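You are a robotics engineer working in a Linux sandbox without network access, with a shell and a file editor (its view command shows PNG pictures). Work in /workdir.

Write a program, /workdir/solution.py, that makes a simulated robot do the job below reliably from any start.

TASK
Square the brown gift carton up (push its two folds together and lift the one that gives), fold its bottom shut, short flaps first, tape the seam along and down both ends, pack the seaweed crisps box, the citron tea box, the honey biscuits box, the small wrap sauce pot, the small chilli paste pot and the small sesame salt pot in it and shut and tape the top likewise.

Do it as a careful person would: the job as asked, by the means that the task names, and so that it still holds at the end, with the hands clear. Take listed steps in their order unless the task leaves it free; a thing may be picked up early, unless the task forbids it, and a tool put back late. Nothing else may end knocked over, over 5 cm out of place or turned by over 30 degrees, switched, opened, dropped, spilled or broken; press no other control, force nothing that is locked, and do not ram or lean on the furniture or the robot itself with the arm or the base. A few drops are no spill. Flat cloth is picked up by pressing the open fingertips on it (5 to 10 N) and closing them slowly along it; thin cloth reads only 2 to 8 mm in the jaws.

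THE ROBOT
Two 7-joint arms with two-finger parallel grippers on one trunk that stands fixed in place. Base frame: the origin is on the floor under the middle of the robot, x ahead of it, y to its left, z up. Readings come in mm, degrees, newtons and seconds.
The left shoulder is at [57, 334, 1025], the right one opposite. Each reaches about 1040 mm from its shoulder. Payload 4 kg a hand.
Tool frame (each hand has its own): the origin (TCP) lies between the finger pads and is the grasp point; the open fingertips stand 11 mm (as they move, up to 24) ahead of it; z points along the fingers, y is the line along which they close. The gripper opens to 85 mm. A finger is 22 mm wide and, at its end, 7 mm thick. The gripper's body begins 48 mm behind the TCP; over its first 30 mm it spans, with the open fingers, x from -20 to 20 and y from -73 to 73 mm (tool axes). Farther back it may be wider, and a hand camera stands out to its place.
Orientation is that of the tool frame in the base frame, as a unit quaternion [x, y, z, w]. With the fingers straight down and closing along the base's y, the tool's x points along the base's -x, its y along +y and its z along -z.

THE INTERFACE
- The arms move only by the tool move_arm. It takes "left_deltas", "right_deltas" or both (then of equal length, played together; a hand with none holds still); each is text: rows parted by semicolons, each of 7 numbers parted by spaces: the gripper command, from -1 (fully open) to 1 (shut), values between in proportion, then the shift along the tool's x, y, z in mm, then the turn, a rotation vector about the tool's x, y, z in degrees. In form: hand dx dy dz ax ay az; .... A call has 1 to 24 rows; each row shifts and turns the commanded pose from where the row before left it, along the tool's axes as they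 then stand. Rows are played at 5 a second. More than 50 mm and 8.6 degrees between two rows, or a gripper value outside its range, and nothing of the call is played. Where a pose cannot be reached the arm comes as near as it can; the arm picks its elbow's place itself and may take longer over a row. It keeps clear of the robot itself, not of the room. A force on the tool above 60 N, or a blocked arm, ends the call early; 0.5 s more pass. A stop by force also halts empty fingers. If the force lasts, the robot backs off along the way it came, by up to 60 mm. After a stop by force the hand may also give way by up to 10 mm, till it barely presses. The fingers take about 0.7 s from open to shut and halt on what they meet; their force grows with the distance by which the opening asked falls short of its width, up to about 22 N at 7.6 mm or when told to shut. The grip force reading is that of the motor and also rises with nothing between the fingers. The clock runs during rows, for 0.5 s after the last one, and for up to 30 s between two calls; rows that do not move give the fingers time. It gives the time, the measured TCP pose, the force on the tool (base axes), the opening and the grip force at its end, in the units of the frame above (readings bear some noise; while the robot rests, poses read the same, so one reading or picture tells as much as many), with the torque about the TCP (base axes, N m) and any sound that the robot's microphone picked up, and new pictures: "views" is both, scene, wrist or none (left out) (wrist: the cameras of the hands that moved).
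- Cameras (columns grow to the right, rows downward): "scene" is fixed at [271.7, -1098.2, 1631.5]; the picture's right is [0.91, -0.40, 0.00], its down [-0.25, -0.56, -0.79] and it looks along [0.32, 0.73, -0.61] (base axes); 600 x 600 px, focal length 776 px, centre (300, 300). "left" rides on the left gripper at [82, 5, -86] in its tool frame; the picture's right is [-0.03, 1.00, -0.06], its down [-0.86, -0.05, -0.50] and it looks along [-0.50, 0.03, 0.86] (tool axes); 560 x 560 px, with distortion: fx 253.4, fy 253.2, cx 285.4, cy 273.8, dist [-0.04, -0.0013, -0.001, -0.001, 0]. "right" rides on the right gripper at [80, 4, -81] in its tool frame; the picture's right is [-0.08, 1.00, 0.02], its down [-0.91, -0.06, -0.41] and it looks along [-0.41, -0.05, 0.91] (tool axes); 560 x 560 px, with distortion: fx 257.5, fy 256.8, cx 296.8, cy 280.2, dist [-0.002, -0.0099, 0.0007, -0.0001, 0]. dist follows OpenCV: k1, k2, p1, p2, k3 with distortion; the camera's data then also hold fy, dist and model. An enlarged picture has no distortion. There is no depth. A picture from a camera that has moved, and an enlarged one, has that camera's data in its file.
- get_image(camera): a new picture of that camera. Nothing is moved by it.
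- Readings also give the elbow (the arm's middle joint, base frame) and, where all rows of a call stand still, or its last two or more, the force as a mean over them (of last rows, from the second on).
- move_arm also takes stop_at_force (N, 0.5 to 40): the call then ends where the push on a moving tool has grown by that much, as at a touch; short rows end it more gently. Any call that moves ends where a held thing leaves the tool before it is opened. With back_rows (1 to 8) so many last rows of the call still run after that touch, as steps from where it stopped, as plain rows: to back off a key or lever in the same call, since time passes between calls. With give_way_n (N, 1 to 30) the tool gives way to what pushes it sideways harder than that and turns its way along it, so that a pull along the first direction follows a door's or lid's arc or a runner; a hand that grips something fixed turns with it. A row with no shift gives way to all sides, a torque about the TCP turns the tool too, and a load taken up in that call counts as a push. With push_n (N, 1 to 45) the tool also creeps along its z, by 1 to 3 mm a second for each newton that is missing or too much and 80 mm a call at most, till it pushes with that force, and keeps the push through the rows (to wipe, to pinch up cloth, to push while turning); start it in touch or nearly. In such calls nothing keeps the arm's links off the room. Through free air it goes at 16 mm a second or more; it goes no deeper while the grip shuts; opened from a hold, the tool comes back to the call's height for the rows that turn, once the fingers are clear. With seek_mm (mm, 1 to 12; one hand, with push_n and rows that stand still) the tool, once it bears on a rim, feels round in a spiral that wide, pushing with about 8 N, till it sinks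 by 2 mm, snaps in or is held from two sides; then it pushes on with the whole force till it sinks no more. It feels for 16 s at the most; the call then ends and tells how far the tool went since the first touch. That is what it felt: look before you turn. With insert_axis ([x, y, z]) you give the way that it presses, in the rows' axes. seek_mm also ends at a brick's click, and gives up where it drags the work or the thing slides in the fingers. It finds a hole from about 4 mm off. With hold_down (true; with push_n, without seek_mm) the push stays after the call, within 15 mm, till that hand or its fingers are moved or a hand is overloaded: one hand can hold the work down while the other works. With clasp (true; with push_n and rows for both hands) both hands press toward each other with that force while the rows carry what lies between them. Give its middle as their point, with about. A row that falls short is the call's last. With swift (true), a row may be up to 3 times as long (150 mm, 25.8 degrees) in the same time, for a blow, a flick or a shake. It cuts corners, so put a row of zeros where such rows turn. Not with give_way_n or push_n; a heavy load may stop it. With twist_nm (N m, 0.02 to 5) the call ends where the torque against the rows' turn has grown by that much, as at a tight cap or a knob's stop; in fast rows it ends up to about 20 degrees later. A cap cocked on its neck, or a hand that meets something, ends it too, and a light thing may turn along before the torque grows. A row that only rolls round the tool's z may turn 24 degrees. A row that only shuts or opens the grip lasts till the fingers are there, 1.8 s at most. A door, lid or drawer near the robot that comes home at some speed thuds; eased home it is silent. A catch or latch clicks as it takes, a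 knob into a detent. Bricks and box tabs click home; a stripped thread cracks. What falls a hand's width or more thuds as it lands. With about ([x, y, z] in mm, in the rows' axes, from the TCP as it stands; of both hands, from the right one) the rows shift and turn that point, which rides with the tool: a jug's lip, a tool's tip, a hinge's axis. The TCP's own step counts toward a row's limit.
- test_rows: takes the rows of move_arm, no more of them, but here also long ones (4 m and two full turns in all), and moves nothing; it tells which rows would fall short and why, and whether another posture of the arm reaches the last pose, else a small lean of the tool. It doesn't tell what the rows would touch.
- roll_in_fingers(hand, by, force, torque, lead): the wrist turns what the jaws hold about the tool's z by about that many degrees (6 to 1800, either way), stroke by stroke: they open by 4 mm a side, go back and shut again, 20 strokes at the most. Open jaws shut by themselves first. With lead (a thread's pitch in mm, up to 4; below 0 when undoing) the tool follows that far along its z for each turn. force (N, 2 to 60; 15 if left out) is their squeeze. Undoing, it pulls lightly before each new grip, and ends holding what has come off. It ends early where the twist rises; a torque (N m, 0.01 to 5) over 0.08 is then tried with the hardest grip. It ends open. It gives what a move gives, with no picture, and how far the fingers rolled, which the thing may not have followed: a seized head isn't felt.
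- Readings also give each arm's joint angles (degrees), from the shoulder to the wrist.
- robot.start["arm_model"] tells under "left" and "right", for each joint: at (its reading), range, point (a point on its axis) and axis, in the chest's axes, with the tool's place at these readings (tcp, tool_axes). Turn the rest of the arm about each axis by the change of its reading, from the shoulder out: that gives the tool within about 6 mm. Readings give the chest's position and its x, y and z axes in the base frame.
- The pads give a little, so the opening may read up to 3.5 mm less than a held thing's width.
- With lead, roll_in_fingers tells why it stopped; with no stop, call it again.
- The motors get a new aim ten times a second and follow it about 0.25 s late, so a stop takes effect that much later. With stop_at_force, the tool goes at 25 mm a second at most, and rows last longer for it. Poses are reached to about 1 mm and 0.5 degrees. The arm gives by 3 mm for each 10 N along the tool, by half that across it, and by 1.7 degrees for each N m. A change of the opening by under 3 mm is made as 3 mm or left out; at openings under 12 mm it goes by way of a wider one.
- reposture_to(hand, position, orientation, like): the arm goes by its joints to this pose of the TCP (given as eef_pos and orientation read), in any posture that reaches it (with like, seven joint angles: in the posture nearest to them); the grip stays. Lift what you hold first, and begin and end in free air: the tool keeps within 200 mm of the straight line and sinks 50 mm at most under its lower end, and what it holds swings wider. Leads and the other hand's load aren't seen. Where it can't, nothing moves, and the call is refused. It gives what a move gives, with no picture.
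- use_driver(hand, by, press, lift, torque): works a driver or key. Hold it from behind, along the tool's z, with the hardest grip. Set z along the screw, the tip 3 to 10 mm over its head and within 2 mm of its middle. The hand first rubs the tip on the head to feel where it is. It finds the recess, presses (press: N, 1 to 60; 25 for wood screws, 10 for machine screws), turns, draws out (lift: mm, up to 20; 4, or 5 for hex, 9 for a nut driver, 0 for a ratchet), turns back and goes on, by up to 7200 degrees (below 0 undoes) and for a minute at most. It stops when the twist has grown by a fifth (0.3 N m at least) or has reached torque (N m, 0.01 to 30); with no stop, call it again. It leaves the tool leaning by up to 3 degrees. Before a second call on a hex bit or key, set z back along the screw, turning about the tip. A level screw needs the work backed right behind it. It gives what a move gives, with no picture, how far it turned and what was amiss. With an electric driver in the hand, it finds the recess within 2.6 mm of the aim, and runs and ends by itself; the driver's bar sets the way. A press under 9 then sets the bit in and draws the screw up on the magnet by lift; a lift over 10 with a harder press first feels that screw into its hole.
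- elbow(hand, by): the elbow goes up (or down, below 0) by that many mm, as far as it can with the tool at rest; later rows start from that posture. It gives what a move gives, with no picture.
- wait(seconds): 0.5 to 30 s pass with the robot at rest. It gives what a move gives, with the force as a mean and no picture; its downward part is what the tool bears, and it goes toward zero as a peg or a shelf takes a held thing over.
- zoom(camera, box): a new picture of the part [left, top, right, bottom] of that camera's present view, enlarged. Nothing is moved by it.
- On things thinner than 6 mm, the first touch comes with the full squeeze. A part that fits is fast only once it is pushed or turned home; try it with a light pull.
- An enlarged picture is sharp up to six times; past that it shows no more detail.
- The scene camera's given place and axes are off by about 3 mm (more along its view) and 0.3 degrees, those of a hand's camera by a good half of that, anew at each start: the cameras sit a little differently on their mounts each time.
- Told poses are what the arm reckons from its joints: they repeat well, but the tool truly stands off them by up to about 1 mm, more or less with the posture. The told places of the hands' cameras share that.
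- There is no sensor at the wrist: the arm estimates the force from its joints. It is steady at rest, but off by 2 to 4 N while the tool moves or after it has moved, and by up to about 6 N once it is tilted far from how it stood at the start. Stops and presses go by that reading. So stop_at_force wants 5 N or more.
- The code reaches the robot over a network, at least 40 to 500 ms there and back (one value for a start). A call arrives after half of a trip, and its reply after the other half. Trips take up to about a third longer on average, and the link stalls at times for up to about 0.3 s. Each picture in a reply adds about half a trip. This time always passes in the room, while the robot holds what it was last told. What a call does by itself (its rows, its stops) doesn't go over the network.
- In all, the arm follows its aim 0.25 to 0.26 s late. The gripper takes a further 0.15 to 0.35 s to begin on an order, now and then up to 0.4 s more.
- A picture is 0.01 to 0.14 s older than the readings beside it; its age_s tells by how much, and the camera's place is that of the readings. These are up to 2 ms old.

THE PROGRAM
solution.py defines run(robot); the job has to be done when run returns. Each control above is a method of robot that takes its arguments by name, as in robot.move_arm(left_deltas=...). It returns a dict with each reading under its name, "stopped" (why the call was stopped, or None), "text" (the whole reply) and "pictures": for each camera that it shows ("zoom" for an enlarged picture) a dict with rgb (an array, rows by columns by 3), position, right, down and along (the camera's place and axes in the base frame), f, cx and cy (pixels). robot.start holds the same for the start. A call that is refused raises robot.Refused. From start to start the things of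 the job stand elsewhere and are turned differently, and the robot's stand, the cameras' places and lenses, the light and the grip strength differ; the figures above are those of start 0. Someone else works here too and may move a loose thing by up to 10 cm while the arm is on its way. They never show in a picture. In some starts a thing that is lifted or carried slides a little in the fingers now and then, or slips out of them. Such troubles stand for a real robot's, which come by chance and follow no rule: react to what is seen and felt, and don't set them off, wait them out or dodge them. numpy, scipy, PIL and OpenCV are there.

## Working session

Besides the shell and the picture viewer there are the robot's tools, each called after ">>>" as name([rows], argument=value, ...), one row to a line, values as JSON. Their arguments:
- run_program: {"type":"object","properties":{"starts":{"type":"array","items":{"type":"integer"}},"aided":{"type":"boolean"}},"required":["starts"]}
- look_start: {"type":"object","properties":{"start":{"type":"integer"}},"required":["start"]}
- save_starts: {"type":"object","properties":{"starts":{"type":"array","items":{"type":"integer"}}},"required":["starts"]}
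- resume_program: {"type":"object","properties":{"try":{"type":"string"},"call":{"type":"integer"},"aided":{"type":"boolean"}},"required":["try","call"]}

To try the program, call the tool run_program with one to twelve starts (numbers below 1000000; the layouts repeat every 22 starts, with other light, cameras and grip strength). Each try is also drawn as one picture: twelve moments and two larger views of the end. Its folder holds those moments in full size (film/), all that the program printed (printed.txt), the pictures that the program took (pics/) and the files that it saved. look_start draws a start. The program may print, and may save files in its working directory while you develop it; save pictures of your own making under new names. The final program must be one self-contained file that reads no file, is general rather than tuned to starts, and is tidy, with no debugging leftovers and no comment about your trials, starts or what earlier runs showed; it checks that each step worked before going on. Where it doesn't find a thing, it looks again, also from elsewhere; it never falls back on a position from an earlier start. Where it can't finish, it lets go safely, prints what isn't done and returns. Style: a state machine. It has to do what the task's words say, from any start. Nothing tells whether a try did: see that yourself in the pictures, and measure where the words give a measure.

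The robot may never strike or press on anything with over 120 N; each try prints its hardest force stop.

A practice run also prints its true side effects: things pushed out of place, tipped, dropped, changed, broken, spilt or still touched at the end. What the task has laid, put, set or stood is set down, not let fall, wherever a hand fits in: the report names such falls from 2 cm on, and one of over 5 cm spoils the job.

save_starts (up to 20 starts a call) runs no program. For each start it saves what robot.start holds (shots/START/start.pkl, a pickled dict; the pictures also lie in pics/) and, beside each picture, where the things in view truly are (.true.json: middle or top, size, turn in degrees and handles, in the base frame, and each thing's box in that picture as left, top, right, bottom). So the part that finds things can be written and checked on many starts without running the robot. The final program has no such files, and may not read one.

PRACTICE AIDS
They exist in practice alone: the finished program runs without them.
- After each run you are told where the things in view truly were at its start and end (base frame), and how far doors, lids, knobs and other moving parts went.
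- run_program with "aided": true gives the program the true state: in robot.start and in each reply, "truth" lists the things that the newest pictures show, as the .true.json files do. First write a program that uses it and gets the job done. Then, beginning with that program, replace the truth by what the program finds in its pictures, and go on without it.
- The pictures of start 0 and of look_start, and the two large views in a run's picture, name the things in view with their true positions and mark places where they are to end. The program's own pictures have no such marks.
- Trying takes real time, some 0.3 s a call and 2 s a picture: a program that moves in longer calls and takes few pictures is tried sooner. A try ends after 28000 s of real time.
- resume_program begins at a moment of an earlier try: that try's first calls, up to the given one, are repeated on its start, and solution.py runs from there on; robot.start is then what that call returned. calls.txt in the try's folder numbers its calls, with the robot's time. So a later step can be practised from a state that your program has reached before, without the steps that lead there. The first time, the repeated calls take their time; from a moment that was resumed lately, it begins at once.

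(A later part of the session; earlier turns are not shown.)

```bash
cd /workdir && sed -n 260,400p src/d_things.py && cat src/e_bench.py
```

```text
        return [solid for side in SHORT_FLAPS + LONG_FLAPS for solid in self.panels(side)]

    def edges(self):
        """The edges of the panels, but for creases that lie too flat to show."""
        if self.sealed:
            top, across = (self.height() + 47) * UP, heading(self.angle['corner'])
            corners = np.array([107 * x * X + 82 * y * across for x, y in ((1, 1), (1, -1), (-1, -1), (-1, 1), (1, 1))])
            return np.vstack([line(*corners * 1.016), line(*corners + top), *[line(p * 1.01, p * 1.01 + top) for p in corners[1:]],
                              *[line(top + (-108, y, 1), top + (108, y, 1)) for y in (-25, 25)]])
        parts = []
        for side in SHORT_FLAPS + LONG_FLAPS:
            wall, *flaps = self.panels(side)
            edges = outline(wall, 13)
            height = (edges[:, :3] - wall.centre) @ wall.axes[:, 2] / wall.half[2]
            parts.append(edges[((height < 0.99) | (self.angle[side] > 25)) & ((height > -0.99) | self.floored)])
            for flap in flaps:
                edges = outline(flap)
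                parts.append(edges[(edges[:, :3] - flap.centre) @ flap.axes[:, 2] > 1 - FLAP / 2])
        return np.vstack(parts)

    def sides(self, *sides):
        return placed([solid for side in sides for solid in self.panels(side)], self.foot, self.axes)

    def balls(self):
        points = np.vstack([outline(solid, 38) for solid in self.shape()])[::4, :3]
        return np.column_stack([points, np.full(len(points), CARD)])

    def refine(self, views):
        for swing in (15, 4, 2):
            self.tune(views, 'corner', self.angle['corner'] + np.linspace(-swing, swing, 9), max(swing / 5, 1))
            for side in SHORT_FLAPS + LONG_FLAPS:
                if self.angle[side] < 85:
                    step = swing / 2 if self.angle[side] > 12 else min(swing / 2, 2)
                    self.tune(views, side, self.angle[side] + step * np.array([0, -1, 1, -2, 2]), max(step / 3, 1.2))
            self.settle(views, (max(swing / 5, 1), 1))

    def tape_contrast(self, views):
        """For spots along the seam and down both ends, how much they differ in colour from the card on either side."""
        spots = [((x, 0), (8, 0), UP) for x in steps(-92, 92, 21)]
        spots += [((108.5 * s, -depth), (0, 2), s * self.axes[:, 0]) for s in (-1, 1) for depth in (12, 28, 47)]
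        for middle, spread, normal in spots:
            rows, contrasts = np.linspace(np.subtract(middle, spread), np.add(middle, spread), 7), [0]
            points = np.array([[self.top(x, y + dy, z) for x, z in rows for dy in steps(-10, 10, 2)] for y in (0, -43, 43)])
            for view in views:
                if unit(view.eye - points[0, 0]) @ normal > 0.15:
                    colours = np.median(np.log(view.read(view.rgb, points) + 5), 1)
                    contrasts.append(norm(colours[1:] - colours[0]).min())
            yield max(contrasts)

    def let_go(self):
        """Flaps that nothing holds spring back by about half; short ones stay down under a long one."""
        covered = max(self.angle[side] for side in LONG_FLAPS) > 25
        for side in () if self.sealed else LONG_FLAPS if covered else SHORT_FLAPS:
            self.angle[side] *= 0.58 if self.angle[side] > 59 else 1


# ---------------------------------------------------------------- the bench

def places_round(thing, reach, step, yaws):
    """Rows of (x, y, z, yaw) round a thing."""
    span = steps(-reach, reach, step)
    return np.array(list(product(thing.foot[0] + span, thing.foot[1] + span, thing.foot[2:], yaws)))


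def at_places(balls, places):
    return carried(np.array(balls, float), places[:, :3], Rotation.from_rotvec(np.radians(places[:, 3:]) * UP).as_matrix())


def moved(thing, foot, yaw):
    thing = deepcopy(thing)
    thing.foot, thing.yaw = np.array(foot, float), yaw
    return thing


class Bench:
    """What stands on the table, and the ways of looking at it and reaching for it."""

    def __init__(self, robot):
        self.rig = Rig(robot)
        self.table = self.sign = self.tray = self.gun = self.carton = None
        self.guesses, self.goods, self.packed, self.held = [], [], 0, {}
        self.doubted = np.zeros(3)

    def things(self):
        things = [self.table, self.sign, self.tray, self.gun, self.carton] + self.goods
        return [thing for thing in things if thing and thing not in self.held.values()]

    def solids(self, *but):
        """All that a hand has to keep off; with the carton go its contents and the guesses at how it now stands."""
        more = [] if self.carton in but else [self.carton.slot(i) for i in range(self.packed)] + self.guesses
        return [solid for thing in self.things() + more if thing not in but for solid in thing.solids()]

    def inward(self, points):
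        """How far the points lie inside the table's front edge."""
        return (points[..., :3] - self.table.foot) @ self.table.axes[:, 0]

    def strain(self, hand, wrists, places):
        """How far the worst of these places of the wrist lies outside an easy reach."""
        wrists = at_places(np.column_stack([wrists, np.zeros(len(wrists))]), places)[..., :3]
        distance = norm(wrists - self.rig.arm[hand].shoulder)
        return np.abs(distance - np.clip(distance, 330, 680)).max(1)

    def homeward(self, hand, point, swing=0):
        return heading(yaw_of(self.rig.arm[hand].shoulder - point) + swing)

    def plan(self, hand, way, ranges, solids, **options):
        choice, merit = self.rig.best(hand, way, ranges, solids, **options)
        if merit < WORST_MERIT:
            raise Trouble('the %s hand has no room or reach for its work' % hand)
        return choice

    def reach(self, hand, poses, width=None, alone=True, others=None, then=None):
        """Bring the hand to the first of the poses; alone, the other hand makes way for it."""
        rig, other = self.rig, OTHER[hand]
        if alone and gap_to_balls(rig.swept(hand, poses), rig.balls(other)) < 70:
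            self.park(other)
        if width is not None:
            rig.jaws(**{hand: width})
        rig.approach(hand, poses, self.solids(), others, then)

    def expect(self, hand, pose, complaint):
        if norm(self.rig.pose(hand)[0] - pose[0]) > 9:
            raise Trouble(complaint)

    def park(self, hand):
        rest = self.rig.arm[hand].shoulder + (380, -190 * SIDE[hand], 60), leaning(-X, 15)
        self.rig.approach(hand, [rest, rest], self.solids())

    def withdraw(self, hand):
        """Draw the hand back from whatever it is near, the clearest way that the arm can go."""
        rig = self.rig
        position, axes = pose = rig.aim[hand] = rig.pose(hand)
        ways = unit([-axes[:, 2], UP - axes[:, 2], UP])
        balls = carried(rig.hand(hand), position + ways[:, None] * np.array([[0], [15], [40], [80], [130]]), axes)
        gaps = np.minimum(gap_to_solids(balls, self.solids()), gap_to_balls(balls, rig.balls(OTHER[hand])))
        if gaps[0, 0] < 25:
            ease = [rig.arm[hand].follow([pose, shifted(pose, 130 * way)], rig.posture(hand))[1][0] for way in ways]
            merit = np.minimum(gaps, 20).sum(1) + 0.5 * np.clip(ease, -20, 20)
            with suppress(Trouble):
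                rig.shift(hand, 130 * ways[merit.argmax()], step=12)

    def gaze(self, hand, point, radius, swing=0, slants=(35, 25, 45, 12), alone=True):
        """Go and take a picture of what lies round the point."""
        def way(slant, more):
            toward = self.homeward(hand, point, swing + more)
            axes = leaning(toward, slant + 14)
            return [(point + 380 * (UP * cosd(slant) + toward * sind(slant)) - axes @ EYE, axes)] * 2

        others = None if alone else self.rig.balls(OTHER[hand])
        choice = self.plan(hand, way, (slants, (0, 20, -20, 40, -40)), self.solids(), width=85, wanted=35, others=others)
        self.reach(hand, way(*choice), 85, alone)
        return self.rig.view(hand, point, radius)

    def screens(self, thing):
        """Solids that may hide the thing."""
        return self.carton.screens() if isinstance(thing, (Box, Pot, Gun)) else []

    def locate(self, guesses, hands=HANDS):
        """Look for a thing that may have been moved; of several guesses at it, gives the one that fits best."""
        views, first = [], guesses[0]
        for attempt, (reach, swing) in enumerate(((110, 15), (160, 45), (220, -25))):
            for hand, side in zip(hands[::-1], (1, -1)):
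                views.append(self.gaze(hand, first.middle(), first.RADIUS + reach - 50, side * swing, alone=len(hands) > 1))
            found = deepcopy(guesses)
            for thing in found:
                thing.seek(views, reach, min(thing.SWING * (attempt + 1), 180), screens=self.screens(thing))
                thing.refine(views)
            thing = max(found, key=lambda thing: thing.score + 0.03 * (thing is found[0]))
            if thing.score > thing.SURE:
                return thing
        raise Trouble('the %s is not to be found' % first.NAME)

    def confirm(self, thing, *hands, rise=False):
        """A last look from close by: corrects the thing's place, unless it has been moved.

        A poor view raises a doubt only once; it is overruled if the thing is then found in the same place.
        """
        views = [self.rig.view(hand, thing.middle(), thing.RADIUS) for hand in hands]
        seen = deepcopy(thing)
        seen.seek(views, thing.RADIUS / 2, min(thing.SWING, 12), rise, self.screens(thing))
        shift, spin = seen.foot - thing.foot, (seen.yaw - thing.yaw) * bool(thing.SWING)
        plain = seen.score > 0.27
        if seen.score < 0.6 * thing.SURE or norm(shift) > (12 if plain else 20) or abs(spin) > 8:
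            if plain or norm(thing.foot - self.doubted) > 5:
                self.doubted = thing.foot
                raise Trouble('the %s is not where it was' % thing.NAME)
        trust = np.clip(25 * norm(shift) / thing.RADIUS, 0.4, 1) * plain
        thing.foot, thing.yaw, self.doubted = thing.foot + trust * shift, thing.yaw + trust * spin, np.zeros(3)

    def find_goods(self, views, kind, count, centre, reach, taken=()):
        """The best matches for goods of one kind, on the tray or beside it."""
        probe, found = kind(centre, 0), []
        places = places_round(probe, reach, 5, np.unique(steps(-kind.SWING, kind.SWING, 10)))
        places[:, 2] = self.floor(places)
        scores = probe.rate(views, places, probe.BLUR)
        for _ in range(count + 5):
            for other in list(taken) + found:
                scores[norm(places[:, :2] - other.foot[:2]) < (40 if other.score > other.SURE else 12)] = -9
            place = places[scores.argmax()]
            found.append(kind(place[:3], place[3]))
            found[-1].settle(views, screens=self.screens(probe))
        return sorted((good for good in found if good.score > good.SURE), key=lambda good: -good.score)[:count]

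    def find_all_goods(self, spots):
        """Look for the goods that are still to be packed: on the tray, round the given spots, then farther afield."""
        wanted = {Pot: max(3 - self.packed, 0), Box: min(6 - self.packed, 3)}
        around = [self.tray.foot + 150 * heading(yaw) for yaw in (-90, 0, 90)]
        self.goods = []
        for i, centre in enumerate([self.tray.foot, *spots, *around, self.tray.foot]):
            hand = 'left' if centre[1] > -200 else 'right'
            views = [self.gaze(hand, centre + 40 * UP, 190, 25 * (i % 3 - 1) * (i > 0), (20, 35, 50, 5))]
            for kind, count in wanted.items():
                missing = count - sum(isinstance(good, kind) for good in self.goods)
                self.goods += self.find_goods(views, kind, missing, centre, 130, self.goods) if missing else []
            if len(self.goods) == sum(wanted.values()):
                return
        raise Trouble('not all goods are to be found')

    def floor(self, points):
        """The height at which a thing stands at each point."""
        on_tray = (np.abs((points[..., :3] - self.tray.foot) @ self.tray.axes)[..., :2] < (90, 125)).all(-1)
        return self.table.foot[2] + 4 * on_tray

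    def take(self, hand, thing, width):
        """Grip the thing as firmly as it will bear; it then counts as part of the hand."""
        rig = self.rig
        if not (rig.nip(hand, width) if isinstance(thing, Box) else rig.squeeze(hand, width, 7 if isinstance(thing, Pot) else width)):
            rig.jaws(**{hand: min(85, max(width, rig.width(hand)) + 12)})
            raise Trouble('the %s is not properly between the fingers' % thing.NAME)
        position, axes = rig.aim[hand]
        self.held[hand] = thing
        rig.load[hand] = carried(thing.balls(), axes.T @ (thing.foot - position), axes.T @ thing.axes)

    def release(self, hand, width):
        self.rig.jaws(**{hand: width})
        self.rig.load[hand] = NO_BALLS
        self.held.pop(hand, None)
```

```bash
cd /workdir && sed -n 1,330p src/f_job.py
```

```text
# ---------------------------------------------------------------- the job

FOLD_CONTACT = {'left': (9, 3.7), 'right': (20, 9.3)}
FOLD_LEANS, FOLD_GAP = (20, 32, 44), 7
TAPE_WAY = ((175, 30, -52), (120, -46, -52), (120, 15, -30), (100, 12, 5), (-95, 12, 5), (-125, 15, 45),
            (-120, -48, 80), (-125, -52, 30), (-190, 60, 30))
CANTS = 0, -10, 10


def fold_pose(flat, hand, lean, gap=0):
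    """Shut fingers with one corner at the crease of a fold; pushed flat, the fold would only jam."""
    out, away = SIDE[hand] * flat.axes[:, 0], flat.axes[:, 1]
    slope, height = FOLD_CONTACT[hand]
    axes = frame((-UP * cosd(slope) - out * sind(slope)) * cosd(lean) + away * sind(lean), out * cosd(slope) - UP * sind(slope))
    corner = axes @ (-11, -7 * np.sign(axes[2, 1]), fingertip(0))
    return flat.at(SIDE[hand] * (185 + gap), 0, height) - corner, axes


def swung(flat, corner):
    """How far the right fold has swung from where it lay when the carton is opened to this angle."""
    proud = CARD * min(1, corner / 60)
    return flat.axes @ (160 * cosd(corner) + proud * sind(corner) - 160, 0, 160 * sind(corner) - proud * cosd(corner) - 5.6)


class Job(Bench):
    """The states of the work. Each gives the name of the next one."""

    def __init__(self, robot):
        super().__init__(robot)
        self.grip = self.cant = self.gun_home = self.way_back = None
        self.surveys = self.slides = self.taped = 0
        self.gun_astray = False

    # ---- looking

    def survey(self):
        rig, views, aside = self.rig, [], 50 * (0, 1, -1)[self.surveys % 3]
        self.surveys += 1
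        unknown = [block((900, 0, 440), (1100, 3000, 880)), block((1100, 0, 900), (660, 3000, 300))]
        for hand, across in (('right', -560), ('right', -290), ('left', 200), ('left', -20)):
            axes = leaning(unit(self.homeward(hand, np.array([560, across, 0])) - X), 27)
            pose = np.array([570, across + aside, 1150]) - axes @ EYE, axes
            rig.approach(hand, [pose, pose], unknown)
            views.append(rig.view(hand))
        flat = FlatCarton((650, -280, 740), -95)
        flat.seek(views, (150, 320), 45, rise=True)
        _, y, z = flat.foot
        self.table, self.sign = Table((490, y, z), 0), Sign((880, y, z), -90)
        self.tray, self.gun, self.carton = Tray((680, y + 380, z), 0), Gun((700, y - 280, z), 0), flat
        for thing, reach, swing in ((self.table, (110, 0), 20), (self.sign, (130, 220), 45), (self.tray, 170, 90), (self.gun, 170, 70)):
            thing.seek(views, reach, swing)
        for thing in self.things():
            if thing.score < thing.SURE:
                raise Trouble('the %s is not to be found' % thing.NAME)
        self.table.ends = [(thing.foot - self.table.foot) @ self.table.axes[:, 1] + more for thing, more in ((self.gun, -170), (self.tray, 400))]
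        self.find_all_goods([])
        return 'make_room'

    def inspect(self):
        """See how the carton stands, and go on with what is due."""
        if isinstance(self.carton, Carton):
            self.carton.let_go()
        carton = self.carton = self.locate(self.guesses + [self.carton])
        self.guesses = []
        if isinstance(carton, FlatCarton):
            return 'make_room'
        if carton.lying:
            return 'square_up' if carton.angle['corner'] < 79 and not self.taped else 'roll_over'
        if carton.sealed:
            return 'check_tape' if self.taped == carton.floored else 'roll_over'
        if self.work_site()[1] > 25:
            return 'bring_back'
        if carton.floored and self.packed < 6:
            return 'count_goods'
        if carton.angle['near'] > 20:
            return 'press_flaps' if carton.angle['far'] > 25 else 'fold_long_flaps'
        return 'fold_short_flaps'

    # ---- squaring up

    def make_room(self):
        """Slide the flat carton to where both hands can get at its folds."""
        rig, flat = self.rig, self.carton
        places = places_round(flat, 80, 10, flat.yaw + steps(-30, 30, 5))
        change = places - np.append(flat.foot, flat.yaw)
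        solids, rim = self.solids(flat, self.table), outline(flat.shape()[0], 25)[::2, :4] * (1, 1, 0, 0) + (0, 0, 12, 0)
        merit = -norm(change * (0.04, 0.04, 0, 0.1)) - 6 * 2 ** self.slides * change.any(1)
        merit -= 0.5 * np.maximum(np.abs(places[:, 3] + 88) - 14, 0)
        merit += np.minimum(self.inward(at_places([(-185, 0, 0, 0), (15, -48, 0, 0), (185, 0, 0, 0)], places)).min(1) - 85, 0)
        for share in (0.5, 1):
            merit += 3 * np.minimum(gap_to_solids(at_places(rim, places - (1 - share) * change), solids) - 8, 0)
        for hand in HANDS:
            merits = []
            for lean in FOLD_LEANS:
                pose = fold_pose(FlatCarton((0, 0, 0), 0), hand, lean, FOLD_GAP)
                gap = gap_to_solids(at_places(carried(hand_balls(0), *pose), places), solids)
                merits.append(2 * np.minimum(gap - 9, 0) - 0.4 * self.strain(hand, [backed(pose, 310)[0]], places))
            merit += np.max(merits, 0)
        change = change[merit.argmax()]
        if merit.max() < -25 and not self.gun_home:
            return 'draw_gun_aside'
        if not change.any():
            return 'open_up'

        def slid(share):
            return moved(flat, flat.foot + share * change[:3], flat.yaw + share * change[3])

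        def way(hand, tilt, swing):
            axes = leaning(self.homeward(hand, flat.foot, SIDE[hand] * swing), tilt)
            poses = [touching(slid(share).at(140 * SIDE[hand], 0, 16), axes, -UP) for share in (0, 0.5, 1)]
            return [shifted(poses[0], 110 * UP), *poses, shifted(poses[-1], 60 * UP)]

        choices, others = {}, None
        for hand in HANDS[::-1]:
            choices[hand] = self.plan(hand, way, ((hand,), (20, 35, 45), (30, 0, 60)), solids, others=others)
            self.reach(hand, way(*choices[hand]), 0, alone=hand == 'right')
            others = rig.balls(hand)
        self.confirm(flat, *HANDS)
        paths = {hand: way(*choices[hand]) for hand in HANDS}
        self.guesses = [slid(1)]
        self.slides += 1
        rig.move({hand: paths[hand][1:2] for hand in HANDS})
        for hand in HANDS:
            rig.bear(hand, -UP, 4)
            paths[hand] = [shifted(pose, rig.aim[hand][0] - paths[hand][1][0]) for pose in paths[hand]]
        rig.move({hand: paths[hand][2:-1] for hand in HANDS}, step=6, rest=2)
        rig.move({hand: paths[hand][-1:] for hand in HANDS}, step=10)
        return 'inspect'

    def draw_gun_aside(self):
        """Slide the tape gun a little away from the carton; it goes back to its place after the taping."""
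        rig, carton, grip = self.rig, self.carton, Gun.grip(25)
        self.grasp_gun(grip)
        home = self.gun
        aside = moved(home, home.foot + 35 * carton.axes[:, 0], home.yaw + np.clip(carton.yaw + 90 - home.yaw, -20, 20))
        rig.go('right', aside.way_down(grip, self.cant, short=True)[1], step=4, twist=2)
        self.gun, self.gun_home = moved(aside, aside.at(-6, 0, 0), aside.yaw), home
        self.let_gun_go()
        return 'inspect'

    def drift(self):
        """How far the carton is best moved along while it opens, to have room and reach for squaring it."""
        flat, drifts = self.carton, steps(-90, 50, 10)
        places = np.array([(*flat.at(drift, 0, 0), flat.yaw) for drift in drifts])
        overhang = [(-185 - out, y, 0.87 * out, CARD) for out in (15, 30, 45, 60) for y in steps(-126, 126, 30)]
        fingers = carried(hand_balls(0), *fold_pose(FlatCarton((0, 0, 0), 0), 'left', FOLD_LEANS[1], FOLD_GAP))
        halo = at_places(np.vstack([overhang, fingers, (205, -15, 70, 30), (-275, -50, 35, 5)]), places)
        merit = 2 * np.minimum(gap_to_solids(halo, self.solids(flat, self.table)) - 20, 0) - 0.01 * np.abs(drifts)
        merit += np.minimum(self.inward(at_places([(15, -116, 0, 0)], places))[:, 0] - 18, 0)
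        return drifts[np.argmax(merit - 0.2 * self.strain('left', [(-70, -375, 190)], places))] * flat.axes[:, 0]

    def open_up(self):
        """Push the two folds together, and lift the right one as it gives."""
        rig, flat, drift = self.rig, self.carton, self.drift()

        def way(hand, lean):
            poses = [shifted(fold_pose(flat, hand, lean, FOLD_GAP), height * UP) for height in (90, 14)]
            for corner in (2, 4, 6, 8, 11, 14, 18, 22, *range(27, 73, 5)):
                squeeze = np.interp(corner, (2, 8, 22, 40), (21, 21, 9, 4))
                offset = np.interp(corner, (22, 72), (0, 1)) * drift + (hand == 'right') * swung(flat, corner)
                poses.append(shifted(fold_pose(flat, hand, lean, -squeeze), offset))
            return poses

        leans, solids = {}, self.solids(flat, self.table)
        for hand in HANDS[::-1]:
            leans[hand] = self.plan(hand, way, ((hand,), FOLD_LEANS), solids, wanted=8)[1]
            self.reach(hand, way(hand, leans[hand]), 0, alone=hand == 'right')
        self.confirm(flat, *HANDS, rise=True)
        paths, errors = {hand: way(hand, leans[hand]) for hand in HANDS}, {}
        rig.move({hand: paths[hand][1:2] for hand in HANDS}, step=15)
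        for hand, (slope, height) in FOLD_CONTACT.items():
            sunk = paths[hand][1][0][2] - rig.touch(hand, -35 * UP)[0][2]
            errors[hand] = 14 + height - 22 * sind(slope) - sunk
            paths[hand] = [shifted(pose, errors[hand] * UP) for pose in paths[hand]]
            rig.go(hand, shifted(paths[hand][1], -13.5 * UP))
        if abs(errors['left'] - errors['right']) > 4.5:
            raise Trouble('a hand came down on something else than the table')
        error = flat.foot[2] + np.mean(list(errors.values())) - self.table.foot[2]
        flat.foot[2] = self.table.foot[2]
        for thing in self.things():
            thing.foot = thing.foot + error * UP
        self.guesses = [Carton(flat.at(80 * cosd(corner) - 80, 0, 0) + drift, flat.yaw, corner) for corner in (24, 14, 34)]
        rig.move({hand: paths[hand][2:10] for hand in HANDS}, step=3)
        rig.move({hand: paths[hand][10:] for hand in HANDS}, step=8, rest=10)
        back = [shifted(paths['right'][-1], swung(flat, corner) - swung(flat, 72)) for corner in range(67, 26, -5)]
        rig.go('right', *back, shifted(back[-1], 12 * flat.axes[:, 0]), shifted(back[-1], 12 * flat.axes[:, 0] + 90 * UP), step=12)
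        rig.shift('left', -11 * flat.axes[:, 0])
        rig.shift('left', 110 * UP)
        return 'inspect'

    def square_up(self):
        """The creases spring back by half, so pin the carton by its lowest flap and bend them far past square."""
        rig, carton = self.rig, self.carton
        first = carton.angle['corner']

        def pin(tilt, swing, roll):
            toward = heading(carton.yaw - 90 + swing)
            pose = touching(carton.at(40 - 80 * cosd(carton.angle['corner']), -116, CARD), leaning(toward, tilt, roll), -UP)
            return [shifted(pose, 90 * toward + 60 * UP), shifted(pose, 35 * toward + 14 * UP), shifted(pose, 8 * UP), pose]

        def pushed(lean, corner):
            flat = FlatCarton(carton.at(80 - 80 * cosd(carton.angle['corner']), 0, 0), carton.yaw)
            down = -flat.axes @ (cosd(max(corner, 70)), 0, sind(max(corner, 70)))
            return shifted(fold_pose(flat, 'right', lean), swung(flat, corner) + 14 * down)

        def push(lean):
            start = shifted(pushed(lean, first), 18 * carton.axes[:, 0])
            return [shifted(start, 90 * UP), start] + [pushed(lean, corner) for corner in steps(first + 5, 138, 6)]

        lean, = self.plan('right', push, (FOLD_LEANS,), self.solids(carton))
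        self.reach('right', push(lean), 0, others=rig.swept('left', pin(52, -25, 270)))
        others = rig.swept('right', push(lean), rig.posture('right'))
        choice = self.plan('left', pin, ((52, 58, 46), (-10, -25, 5, -40), (270, 90)), self.solids(carton, self.table), others=others)
        self.reach('left', pin(*choice), 0, alone=False, others=others)
        self.confirm(carton, *HANDS)
        rig.go('left', *pin(*choice)[1:3], step=15)
        rig.bear('left', -UP, 6)
        self.guesses = [Carton(carton.at(80 * (cosd(corner) - cosd(first)), 0, 0), carton.yaw, corner) for corner in (86, 74, 62, 50)]
        swing_back = [pushed(lean, corner) for corner in steps(135, 66, 6)]
        rig.go('right', *push(lean)[1:], step=16, rest=5)
        rig.go('right', *swing_back, *swing_back[::-1], pushed(lean, 139), step=16, rest=10)
        rig.go('right', *swing_back, shifted(swing_back[-1], 80 * UP), step=16)
        rig.go('left', *pin(*choice)[2::-1], step=15)
        return 'inspect'

    # ---- turning the carton

    def work_site(self):
        """A place near the carton with room all round, which both arms reach well, and how much better it is than its own."""
        here = np.append(self.carton.foot, self.carton.yaw)
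        places = np.vstack([places_round(self.carton, 130, 10, steps(-90, -70, 5)), here])
        hands = [(172 * s, y, 62, 36) for s in (-1, 1) for y in (-50, 0, 40)] + [(195 * s, -50, 25, 8) for s in (-1, 1)]
        body = [(x, y, z, 10) for x in steps(-108, 108, 54) for y, z in ((-126, 10), (0, 10), (126, 10), (160, 130))]
        solids = self.solids(self.carton, self.table, self.gun) + (self.gun_home or self.gun).solids()
        merit = 1.5 * np.minimum(gap_to_solids(at_places(hands + body, places), solids) - 18, 0)
        merit += 2 * np.minimum(self.inward(at_places([(-108, -84, 0, 0), (108, -84, 0, 0)], places)).min(1) - 35, 0)
        merit -= 0.4 * self.strain('left', [(-390, 17, 230), (-300, 0, 420), (-100, -200, 430)], places)
        merit -= 0.4 * self.strain('right', [(370, 30, 300), (-400, -280, 220), (-80, 0, 520), (0, -280, 410)], places)
        merit -= norm((places - here) * (0.02, 0.02, 0, 0.05)) + 2 * np.maximum(np.abs(places[:, 3] + 80) - 10, 0)
        best = merit[:-1].argmax()
        return places[best], merit[best] - merit[-1]

    def roll_over(self):
        """Give the carton a quarter turn, the side toward the robot going up."""
        carton, site = self.carton, self.work_site()[0]
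        corner = carton.angle['corner'] if carton.lying else 180 - carton.angle['corner']
        return self.carry(Carton(site[:3], site[3], corner, not carton.lying, self.taped > 0), 90, 22)

    def bring_back(self):
        """Move a carton that has been pushed away to where it can be worked on."""
        site = self.work_site()[0]
        return self.carry(moved(self.carton, site[:3], site[3]), 0, 9)

    def carry(self, after, roll, height):
        """Clasp the carton between the hands, lift it, roll it and set it down in its new place."""
        rig, before = self.rig, self.carton

        def clasp(hand, rise, stance, lean, share, lift, gap):
            cone, facing = stance
            middle = before.foot + share * (after.foot - before.foot)
            middle[2] += before.height() * cosd(share * roll) + after.height() * sind(share * roll) + lift
            body = turn(UP, before.yaw + share * (after.yaw - before.yaw)) @ turn(X, -share * roll)
            toward = turn(X, -lean - 0.6 * (90 - roll)) @ -Y
            tool = frame(-SIDE[hand] * X * cosd(cone) - toward * sind(cone), facing * toward)
            return middle + body @ ((SIDE[hand] * (108.5 + gap), 0, rise) - tool @ (11 * facing, 0, fingertip(30))), body @ tool

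        def way(*choice):
            stages = [(0, 70, 45), (0, 0, 14), (0, 0, -8), *[(share, height, -8) for share in np.linspace(0, 1, 10)],
                      (1, 0, -8), (1, 0, 12), (1, 70, 35)]
            return [clasp(*choice, *stage) for stage in stages]

        plans = []
        for rise in (0, 16):
            ranges = (rise,), ((35, 1), (42, 1), (48, 1), (48, -1), (55, -1)), (15, 5, 25, -5)
            plans.append([rig.best(hand, way, ((hand,), *ranges), self.solids(before), 30) for hand in HANDS])
            if min(merit for _, merit in plans[-1]) > -12:
                break
        plan = max(plans, key=lambda plan: plan[0][1] + plan[1][1])
        merit = min(plan[0][1], plan[1][1])
        if merit < -45 and not self.gun_home:
            return 'draw_gun_aside'
        if merit < WORST_MERIT:
            raise Trouble('the hands have no room or reach to carry the carton')
        for choice, _ in plan[::-1]:
            self.reach(choice[0], way(*choice), 30, alone=choice[0] == 'right')
        self.confirm(before, *HANDS)
        self.guesses = [after]
        for part, step in ((slice(1, 2), 15), (slice(2, 3), 4), (slice(3, -3), 10), (slice(-3, -1), 4), (slice(-1, None), 15)):
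            rig.move({choice[0]: way(*choice)[part] for choice, _ in plan}, step=step, twist=4)
        return 'inspect'

    # ---- folding the flaps

    def combing(self, side, along, tilt, roll):
        """Poses in which the open hand folds a flap with one finger, to end astride of it and the opposite one."""
        carton, poses = self.carton, []
        out = -carton.on_flap(side, 0, 0)[1]
        crease = np.cross(UP, out)
        axes = leaning(-crease, tilt, roll)
        corner = axes @ (-11 * np.clip(axes[2, 0] * 99, -1, 1), 0, fingertip(85)) + 42.5 * out
        last = 64 if side in SHORT_FLAPS else 39
        for angle in np.linspace(carton.angle[side], 90, 10):
            radius = np.interp(angle, (0, 70), (62, last))
            poses.append((carton.on_flap(side, angle, radius)[0] + along * crease - corner, axes))
        return [shifted(poses[0], 90 * UP + 20 * out), shifted(poses[0], 20 * out)] + poses

    def fold_short_flaps(self):
        """Each hand folds one, so that the pushes cancel; the right hand then keeps both down."""
        rig, carton = self.rig, self.carton

        def poking(tilt, swing, roll):
            axes, poses = leaning(heading(carton.yaw + 180 + swing), tilt, roll), []
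            for angle in np.linspace(carton.angle['left'], 90, 10):
                point, push = carton.on_flap('left', angle, np.interp(angle, (40, 90), (62, 42)))
                poses.append(touching(point + 15 * carton.axes[:, 1], axes, push))
            return [shifted(poses[0], 70 * UP - 70 * carton.axes[:, 0]), shifted(poses[0], -16 * carton.axes[:, 0])] + poses

        solids = self.solids(carton) + carton.sides(*LONG_FLAPS)
        right = self.plan('right', self.combing, (('right',), (15,), (8, 15, 2), (0, 180)), solids, width=85)
        self.reach('right', self.combing(*right), 85)
        left = self.plan('left', poking, ((62, 70, 54), (0, 12, 24), (0, 180, 90, 270)), solids + carton.sides('left')[:1],
                         others=rig.swept('right', self.combing(*right)[:7], rig.posture('right')))
        self.reach('left', poking(*left), 0, alone=False)
        self.confirm(carton, *HANDS)
        paths = {'left': poking(*left), 'right': self.combing(*right)}
        rig.move({hand: paths[hand][1:2] for hand in HANDS})
        rig.move({hand: paths[hand][2:8] for hand in HANDS}, step=9)
        for hand in HANDS:
            rig.go(hand, *paths[hand][8:], shifted(paths[hand][-1], -3 * UP), step=9)
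            carton.angle[hand] = 90
```

```bash
cd /workdir && sed -n 330,730p src/f_job.py
```

```text
            carton.angle[hand] = 90
            self.expect(hand, paths[hand][-1], 'a short flap does not go down')
        rig.shift('left', 50 * UP - 90 * carton.axes[:, 0])
        return 'fold_long_flaps'

    def fold_long_flaps(self):
        """The left hand turns the near one in and holds the carton by it, while the right hand folds the far one."""
        rig, carton = self.rig, self.carton
        right, away, _ = carton.axes.T

        def pinching(lean, roll):
            poses = []
            for angle in steps(carton.angle['near'], 62, 8):
                point, push = carton.on_flap('near', angle, 62)
                up = np.cross(right, push)
                poses.append((point + push * CARD / 2 - 100 * right, frame(right * sind(lean) - up * cosd(lean), up) @ turn(UP, roll)))
            return [backed(poses[0], 75)] + poses + [shifted(poses[-1], -45 * right), shifted(poses[-1], 40 * UP - 80 * right)]

        def hooking(along, tilt, swing, roll):
            axes, poses = leaning(heading(carton.yaw - 90 + swing), tilt, roll), []
            for angle in range(0, 91, 10):
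                edge, push = carton.on_flap('far', angle, FLAP)[0], carton.on_flap('far', max(angle, tilt), 0)[1]
                below = np.interp(angle, (30, 90), (14, 42)) * np.cross(right, push)
                poses.append(touching(edge + below + along * right, axes, push))
            return [shifted(poses[0], 45 * UP + 12 * away), shifted(poses[0], 12 * away)] + poses

        pinch = self.plan('left', pinching, ((70, 78, 60, 86, 50), (0, 180)), self.solids(carton), others=rig.balls('right'))
        self.reach('left', pinching(*pinch), 40, alone=False)
        self.confirm(carton, *HANDS)
        rig.go('left', pinching(*pinch)[1], step=15)
        rig.jaws(left=0)
        rig.go('left', *pinching(*pinch)[2:-2], twist=4)
        carton.angle['near'] = 60
        rig.go('right', backed(rig.aim['right'], 120))
        ranges = (-30, 0), (25, 35, 45), (0, 25, -25), (0, 180)
        hook = self.plan('right', hooking, ranges, self.solids(carton) + carton.sides('near'), others=rig.balls('left'))
        self.reach('right', hooking(*hook), 0, alone=False)
        rig.go('right', *hooking(*hook)[1:], hooking(40, *hook[1:])[-1], step=9)
        rig.bear('right', -UP, 8)
        rig.jaws(left=14)
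        rig.go('left', *pinching(*pinch)[-2:], step=12)
        carton.angle.update(near=30, far=90)
        ranges = ('near',), (-62,), (42, 50, 34, 58), (180, 0)
        comb = self.plan('left', self.combing, ranges, self.solids(carton), width=85, others=rig.balls('right'))
        self.reach('left', self.combing(*comb), 85, alone=False)
        rig.go('left', *self.combing(*comb)[1:], step=9)
        rig.bear('left', -UP, 14)
        carton.angle['near'] = 90
        self.expect('left', self.combing(*comb)[-1], 'the long flaps do not lie flat')
        rig.go('right', backed(rig.aim['right'], 70))
        return 'take_gun'

    def press_flaps(self):
        """Long flaps that were shut before are pressed down together, from above."""
        rig, carton = self.rig, self.carton

        def way(tilt, roll):
            pose = self.combing('near', -62, tilt, roll)[-1]
            return [shifted(pose, 120 * UP), pose]

        choice = self.plan('left', way, ((42, 50, 34, 58), (180, 0)), self.solids(carton), width=85)
        self.reach('left', way(*choice), 85)
        rig.go('left', way(*choice)[1], step=8)
        for depth in (12,) if carton.sealed else (22, 15):
            rig.bear('left', -UP, depth)
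        carton.angle.update(near=90, far=90)
        self.expect('left', way(*choice)[1], 'the long flaps do not lie flat')
        return 'take_gun'

    # ---- taping

    def gun_pose(self, along, height, lean, grip):
        """The hand's pose that puts the roller's middle over the seam; lean swings the handle to the left."""
        position, axes = grip
        gun = self.carton.axes @ np.column_stack([(sind(lean), 0, -cosd(lean)), (cosd(lean), 0, sind(lean)), -Y])
        return self.carton.top(along, 0, height) + gun @ (position - Gun.ROLLER), gun @ axes

    def grasp_gun(self, grip, then=None):
        rig, gun = self.rig, self.gun
        choice = self.plan('right', gun.way_down, ((grip,), CANTS), self.solids(gun, self.table), width=50, fussy=6)
        self.reach('right', gun.way_down(*choice, short=True), 50, alone=False, then=then)
        self.confirm(gun, 'right')
        rig.creep('right', gun.way_down(*choice, short=True)[1])
        rig.jaws(right=29)
        rig.go('right', *[shifted(rig.aim['right'], gun.axes @ (8, 0, z)) for z in (0, -5)], step=3)
        self.take('right', gun, 22)
        self.grip, self.cant = choice

    def let_gun_go(self):
        self.release('right', 50)
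        self.rig.go('right', *self.gun.way_down(self.grip, self.cant, short=True)[::-1], step=15)

    def take_gun(self):
        rig = self.rig

        def taping(tilt):
            return [self.gun_pose(*stage, Gun.grip(tilt)) for stage in TAPE_WAY]

        def merit(tilt):
            solids = self.solids(self.gun, self.table)
            picking = rig.best('right', self.gun.way_down, ((Gun.grip(tilt),), CANTS), solids, 50, fussy=6)[1]
            return picking + sum(rig.best('right', taping, ((tilt + droop,),), solids, 22)[1] for droop in (0, 9)) - abs(tilt - 22)

        tilt = max((22, 17, 27, 12), key=merit)
        self.grasp_gun(Gun.grip(tilt), taping(tilt))
        rig.shift('right', 110 * UP, step=10)
        return 'tape'

    def tape(self):
        """Up the right wall, along the seam and down the left wall; the left hand steadies the carton."""
        rig, carton = self.rig, self.carton
        right, wall, top = carton.axes[:, 0], 108.5 + Gun.ROLLER_RADIUS, Gun.ROLLER_RADIUS
        self.reach('right', [self.gun_pose(*stage, self.grip) for stage in TAPE_WAY], alone=False, others=NO_BALLS)
        grip = Gun.seen_grip(rig.view('right', masked=False), rig.pose('right'), self.grip)
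        roller = grip[1].T @ (Gun.ROLLER - grip[0])

        def lead(*stages, **options):
            rig.go('right', *[self.gun_pose(*stage, grip) for stage in stages], **options)
            return rig.lag('right', roller)

        def press(push, free):
            rig.bear('right', push, 7.5 - np.clip(free @ push, -2.5, 2.5), roller, loose=True)

        lead((wall + 25, -46, -52))
        press(-right, lead((wall + 5, -46, -52), step=5))
        rig.shift('right', 44 * UP, step=4)
        position, axes = rig.pose('right')
        carton.foot = carton.foot + ((position + axes @ roller - carton.top(wall - 2)) @ right) * right
        lead((wall + 6, -2, -52), (wall + 6, top + 14, -30), step=8, twist=5)
        for _ in range(4):
            free = lead((97, top + 16, 5), (97, top + 9, 5), step=8, twist=5)
            held_back = lead((97, top - 7, 5), step=3) - free
            if held_back @ right < max(2.5, 0.8 * held_back @ UP):
                break
            rig.shift('right', 15 * UP, step=5)
            carton.foot = carton.foot - 7 * right
        else:
            raise Trouble('the roller slides off the end of the carton')
        rig.shift('right', -10 * right, step=4)
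        press(-UP, free)
        rig.shift('right', -110 * right, step=4)
        self.guesses = [deepcopy(carton)]
        self.guesses[0].sealed = True
        rig.shift('left', 60 * UP - 20 * right, step=10)
        self.park('left')
        press(-UP, free)
        rig.shift('right', -75 * right, step=4)
        lead((-98, top + 8, 5), (-wall - 6, top + 8, 45), (-wall - 8, -7, 80), step=8, twist=5)

        def steady(along, across, tilt, swing, roll):
            pose = touching(carton.top(along, across), leaning(self.homeward('left', carton.foot, swing), tilt, roll), -UP, 30)
            return [shifted(pose, 70 * UP), shifted(pose, 3 * UP)]

        ranges = (-15, -45, -70, 20), (0, -20, -35, -50), (35, 45, 27), (0, -20, 20, -40), (0, 180)
        if rig.best('left', steady, ranges, self.solids(carton), 30, 20, rig.balls('right'))[1] < WORST_MERIT:
            rig.call('elbow', hand='right', by=60)
        choice = self.plan('left', steady, ranges, self.solids(carton), width=30, wanted=20, others=rig.balls('right'))
        self.reach('left', steady(*choice), 30, alone=False)
        rig.go('left', steady(*choice)[1], step=10)
        rig.bear('left', -UP, 13)
        press(right, rig.lag('right', roller))
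        rig.go('right', *[shifted(rig.aim['right'], rise * UP) for rise in (7, -41)], step=3)
        lead((-wall - 3, -48, 80), step=4)
        rig.shift('left', 50 * UP, step=10)
        self.park('left')
        lead((-wall - 3, -52, 55), (-wall - 3, -52, 30), (-wall - 60, -40, 30), step=6, twist=3)
        lead(TAPE_WAY[-1])
        return 'stow_gun'

    def stow_gun(self):
        rig, home = self.rig, self.gun_home or self.gun
        above, down = home.way_down(self.grip, self.cant)
        self.reach('right', [above, down], alone=False)
        rig.go('right', shifted(down, 6 * UP), step=6)
        rig.touch('right', -25 * UP)
        self.gun, self.gun_home = home, None
        self.let_gun_go()
        return 'inspect'

    def fetch_gun(self):
        """Find the gun that has slipped out of the hand and tip it onto its plate, to lay it back in its place."""
        rig = self.rig
        gun = self.gun = self.locate([FallenGun(self.gun.foot, self.gun.yaw, roll) for roll in FallenGun.RESTS], ('right', 'right'))
        if not gun.roll:
            self.gun = Gun(gun.foot, gun.yaw)
            if max(norm(gun.at(x, 0, 0) - self.gun_home.at(x, 0, 0)) for x in (-100, 100)) < 22:
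                self.gun_home, self.gun_astray = None, False
                return 'inspect'
            ranges = [Gun.grip(tilt) for tilt in (22, 10, 35, 0)], CANTS
            self.grasp_gun(self.plan('right', gun.way_down, ranges, self.solids(self.gun, self.table), width=50)[0])
            self.gun_astray = False
            rig.shift('right', 110 * UP, step=10)
            return 'stow_gun'
        spins = [spin for spin in (0, 30, -30, 60, -60, 90, -90, 130, -130) if not spin or self.free_to_spin(gun, spin)]
        choice = self.plan('right', gun.tipping, (spins, (10, -10, 25, -25), (180, 0)), self.solids(gun, self.table), width=56)
        self.reach('right', gun.tipping(*choice), 56)
        self.confirm(gun, 'right')
        _, down, *tipping, off = gun.tipping(*choice)
        rig.creep('right', down)
        rig.jaws(right=10)
        rig.go('right', *tipping, step=8, twist=4)
        rig.jaws(right=44)
        rig.go('right', off, step=5)
        gun.yaw += choice[0]
        return 'fetch_gun'

    def free_to_spin(self, gun, spin):
        places = np.array([(*gun.foot, gun.yaw + share * spin) for share in steps(0.2, 1, 0.2)])
        outline_balls = at_places([(x, 0, 30, 60) for x in (-100, 30, 110)], places)
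        return gap_to_solids(outline_balls, self.solids(gun, self.table)).min() > 0 and self.inward(outline_balls).min() > 0

    def check_tape(self):
        carton, views = self.carton, []
        for hand in HANDS[::-1]:
            swing = carton.yaw - 90 + 65 * SIDE[hand] - yaw_of(self.homeward(hand, carton.foot))
            views.append(self.gaze(hand, carton.top(), 150, swing, (48, 56, 42)))
        if min(carton.tape_contrast(views)) < 0.15:
            print('The tape does not cover the seam and both ends; taping again.')
            return 'press_flaps'
        self.taped += 1
        return 'finish' if carton.floored else 'roll_over'

    # ---- packing

    def handling(self, hand, good, width, azimuths, tilt, lift, but):
        """The best way down to the good with this grip, as a function, and its merit."""
        def way(azimuth):
            pose = good.at(0, 0, 31), good.axes @ leaning(heading(azimuth), tilt)
            return [shifted(pose, lift * UP), pose]

        solids = self.solids(but, self.table)
        choice, merit = self.rig.best(hand, way, (azimuths,), solids, width + 11, wanted=7, fussy=0)
        return lambda: way(*choice), merit

    def transfer_plan(self, hand, good, start, end, lift):
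        """Merit, width, way to the start and way to the end of the best grip for moving the good."""
        plans = [(-np.inf,)]
        for (rank, tilt), (width, azimuths) in product(enumerate((10, -12, 18, 0, 30, -20, 40)), good.GRIPS):
            if max(plan[0] for plan in plans) < -5 - rank:
                put, merit = self.handling(hand, end, width, azimuths, tilt, lift, good)
                if merit > WORST_MERIT:
                    fetch, more = self.handling(hand, start, width, azimuths, tilt, 80, good)
                    plans.append((merit + more - rank, width, fetch, put))
        return max(plans, key=lambda plan: plan[0])

    def relay_spots(self, good):
        """Free places on the table between the two arms, the most promising first."""
        places = places_round(self.carton, 330, 15, (0,))
        gap = gap_to_solids(at_places([(0, 0, 20, 45), (0, 0, 125, 80)], places), self.solids(self.table, good))
        merit = np.minimum(gap - 25, 0) + 2 * np.minimum(self.inward(places) - 60, 0)
        for hand, easy in (('left', 760), ('right', 660)):
            merit -= 0.3 * np.maximum(norm(places[:, :2] - self.rig.arm[hand].shoulder[:2]) - easy, 0)
        for _ in range(4):
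            foot = places[merit.argmax(), :3]
            merit[norm(places[:, :3] - foot) < 40] = -np.inf
            for swing in (0, -35, 35, 90) if good.SWING else (0,):
                yield moved(good, foot, yaw_of(self.homeward('right', foot)) + 90 + swing)

    def is_packed(self, view):
        """Whether the view shows a good at the next free place in the carton."""
        slot = self.carton.slot(self.packed)
        foot = slot.foot
        return slot.seek([view], 12, min(slot.SWING, 10), screens=self.screens(slot)) > 0.28 and norm(slot.foot - foot) < 22

    def count_goods(self):
        """Find the goods that are still out; one that was on its way may have got into the carton after all."""
        if self.way_back and self.is_packed(self.gaze('right', self.carton.slot(self.packed).middle(), 90, slants=(5, 12, 20))):
            self.packed += 1
        self.find_all_goods([good.foot for good in self.goods if norm(good.foot - self.tray.foot) > 130])
        return 'pack' if self.goods else 'inspect'

    def pack(self):
        """Put the next good in; what neither hand can bring alone is first passed on over the table."""
        slot = self.carton.slot(self.packed)
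        kind, lift = type(slot), 197 + self.carton.foot[2] - slot.foot[2]
        goods = sorted((good for good in self.goods if isinstance(good, kind)), key=lambda good: good.foot[1])

        def plans():
            for good in goods:
                for hand in HANDS[::-1]:
                    yield *self.transfer_plan(hand, good, good, slot, lift), hand, good, slot
                for spot in self.relay_spots(good):
                    onward = self.transfer_plan('right', good, spot, slot, lift)[0]
                    if onward > WORST_MERIT:
                        merit, *rest = self.transfer_plan('left', good, good, spot, 80)
                        yield min(merit, onward - 3), *rest, 'left', good, spot

        best = (-np.inf,)
        for tried, plan in enumerate(plans()):
            best = max(best, plan, key=lambda plan: plan[0])
            if best[0] > -14 - 2 * tried:
                break
        if best[0] < WORST_MERIT:
            raise Trouble('the hands have no room or reach for the next %s' % kind.NAME)
        _, width, fetch, put, hand, good, end = best
        self.pick_up(hand, good, width, fetch)
        self.reach(hand, put())
        if end is slot:
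            self.confirm(self.carton, hand)
            slot.foot = self.carton.slot(self.packed).foot
        self.set_down(hand, put())
        if end is not slot:
            good.foot, good.yaw = end.foot, end.yaw
        elif self.is_packed(self.rig.view(hand, slot.middle(), 90)):
            self.goods.remove(good)
            self.packed += 1
        else:
            raise Trouble('the %s is not to be seen in the carton' % kind.NAME)
        return 'pack' if self.goods else 'inspect'

    def pick_up(self, hand, good, width, fetch):
        self.reach(hand, fetch(), min(85, width + 13))
        self.confirm(good, hand)
        self.rig.creep(hand, fetch()[1])
        self.take(hand, good, width)
        self.way_back = fetch()
        self.rig.go(hand, fetch()[0], step=15)
        if self.rig.grip_force(hand) < 0.2:
            self.rig.load[hand] = NO_BALLS
            raise Trouble('the %s has not come up with the hand' % good.NAME)

    def set_down(self, hand, way):
        """Lower the good till it stands; on the last stretch it may slide in the fingers."""
        rig = self.rig
        rig.go(hand, shifted(way[1], 45 * UP), step=15)
        rig.creep(hand, shifted(way[1], 14 * UP))
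        rig.load[hand] = NO_BALLS
        rig.go(hand, shifted(way[1], -2 * UP), step=3, stop_at_force=7)
        self.release(hand, rig.width(hand) + 8)
        rig.go(hand, way[0], step=15)

    # ---- ending and recovering

    def finish(self):
        for hand in HANDS:
            self.park(hand)

    def put_down(self):
        """Set down whatever is still held, and note where anything was lost."""
        rig = self.rig
        for hand, thing in list(self.held.items()):
            if thing is self.gun:
                self.gun_home, self.gun_astray = self.gun_home or deepcopy(thing), True
            if not len(rig.load[hand]):
                thing.foot = np.append(rig.pose(hand)[0][:2], thing.foot[2])
                self.release(hand, min(85, rig.opening[hand] + 10))
            elif thing is self.gun:
                self.park('left')
                self.withdraw(hand)
                self.stow_gun()
                self.gun_home = deepcopy(self.gun)
            else:
                self.withdraw(hand)
                self.reach(hand, self.way_back)
                self.set_down(hand, self.way_back)

    def recover(self, state):
        """Get the hands free and clear after a Trouble; gives the state from which to try again."""
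        rig = self.rig
        if state == 'survey':
            return state
        if state == 'fold_long_flaps' and rig.opening['left'] < 1:
            rig.jaws(left=14)
        if state != 'take_gun' or self.held:
            self.withdraw('left')
        self.put_down()
        self.withdraw('right')
        if self.gun_astray:
            return 'fetch_gun'
        if state in ('draw_gun_aside', 'take_gun', 'stow_gun'):
            self.gun = self.locate([self.gun], ('right',))
        return state if state == 'take_gun' else 'inspect'

    def undone(self):
        squared = isinstance(self.carton, Carton) and self.carton.angle['corner'] >= 79
        parts = {'squaring the carton up': squared, 'shutting and taping its bottom': self.taped > 0,
                 'packing %d of the six goods' % (6 - self.packed): self.packed == 6,
                 'shutting and taping its top': self.taped > 1}
        return [part for part, done in parts.items() if not done]


def run(robot):
    job, state, failed, visits = Job(robot), 'survey', False, Counter()
    while state:
        stage = state, job.taped, job.packed
        visits[stage] += 1
        if visits[stage] > (20 if state == 'inspect' else 10):
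            break
        try:
            state, failed = job.recover(state) if failed else getattr(job, state)(), False
        except (Trouble, robot.Refused) as trouble:
            print('Trouble in %s: %s' % (state, trouble))
            failed = True
    if state:
        for step in (job.put_down, lambda: job.withdraw('left'), lambda: job.withdraw('right')):
            with suppress(Trouble, robot.Refused):
                step()
    print('Not done: %s.' % '; '.join(job.undone()) if job.undone() else 'The carton is packed, shut and taped.')
```

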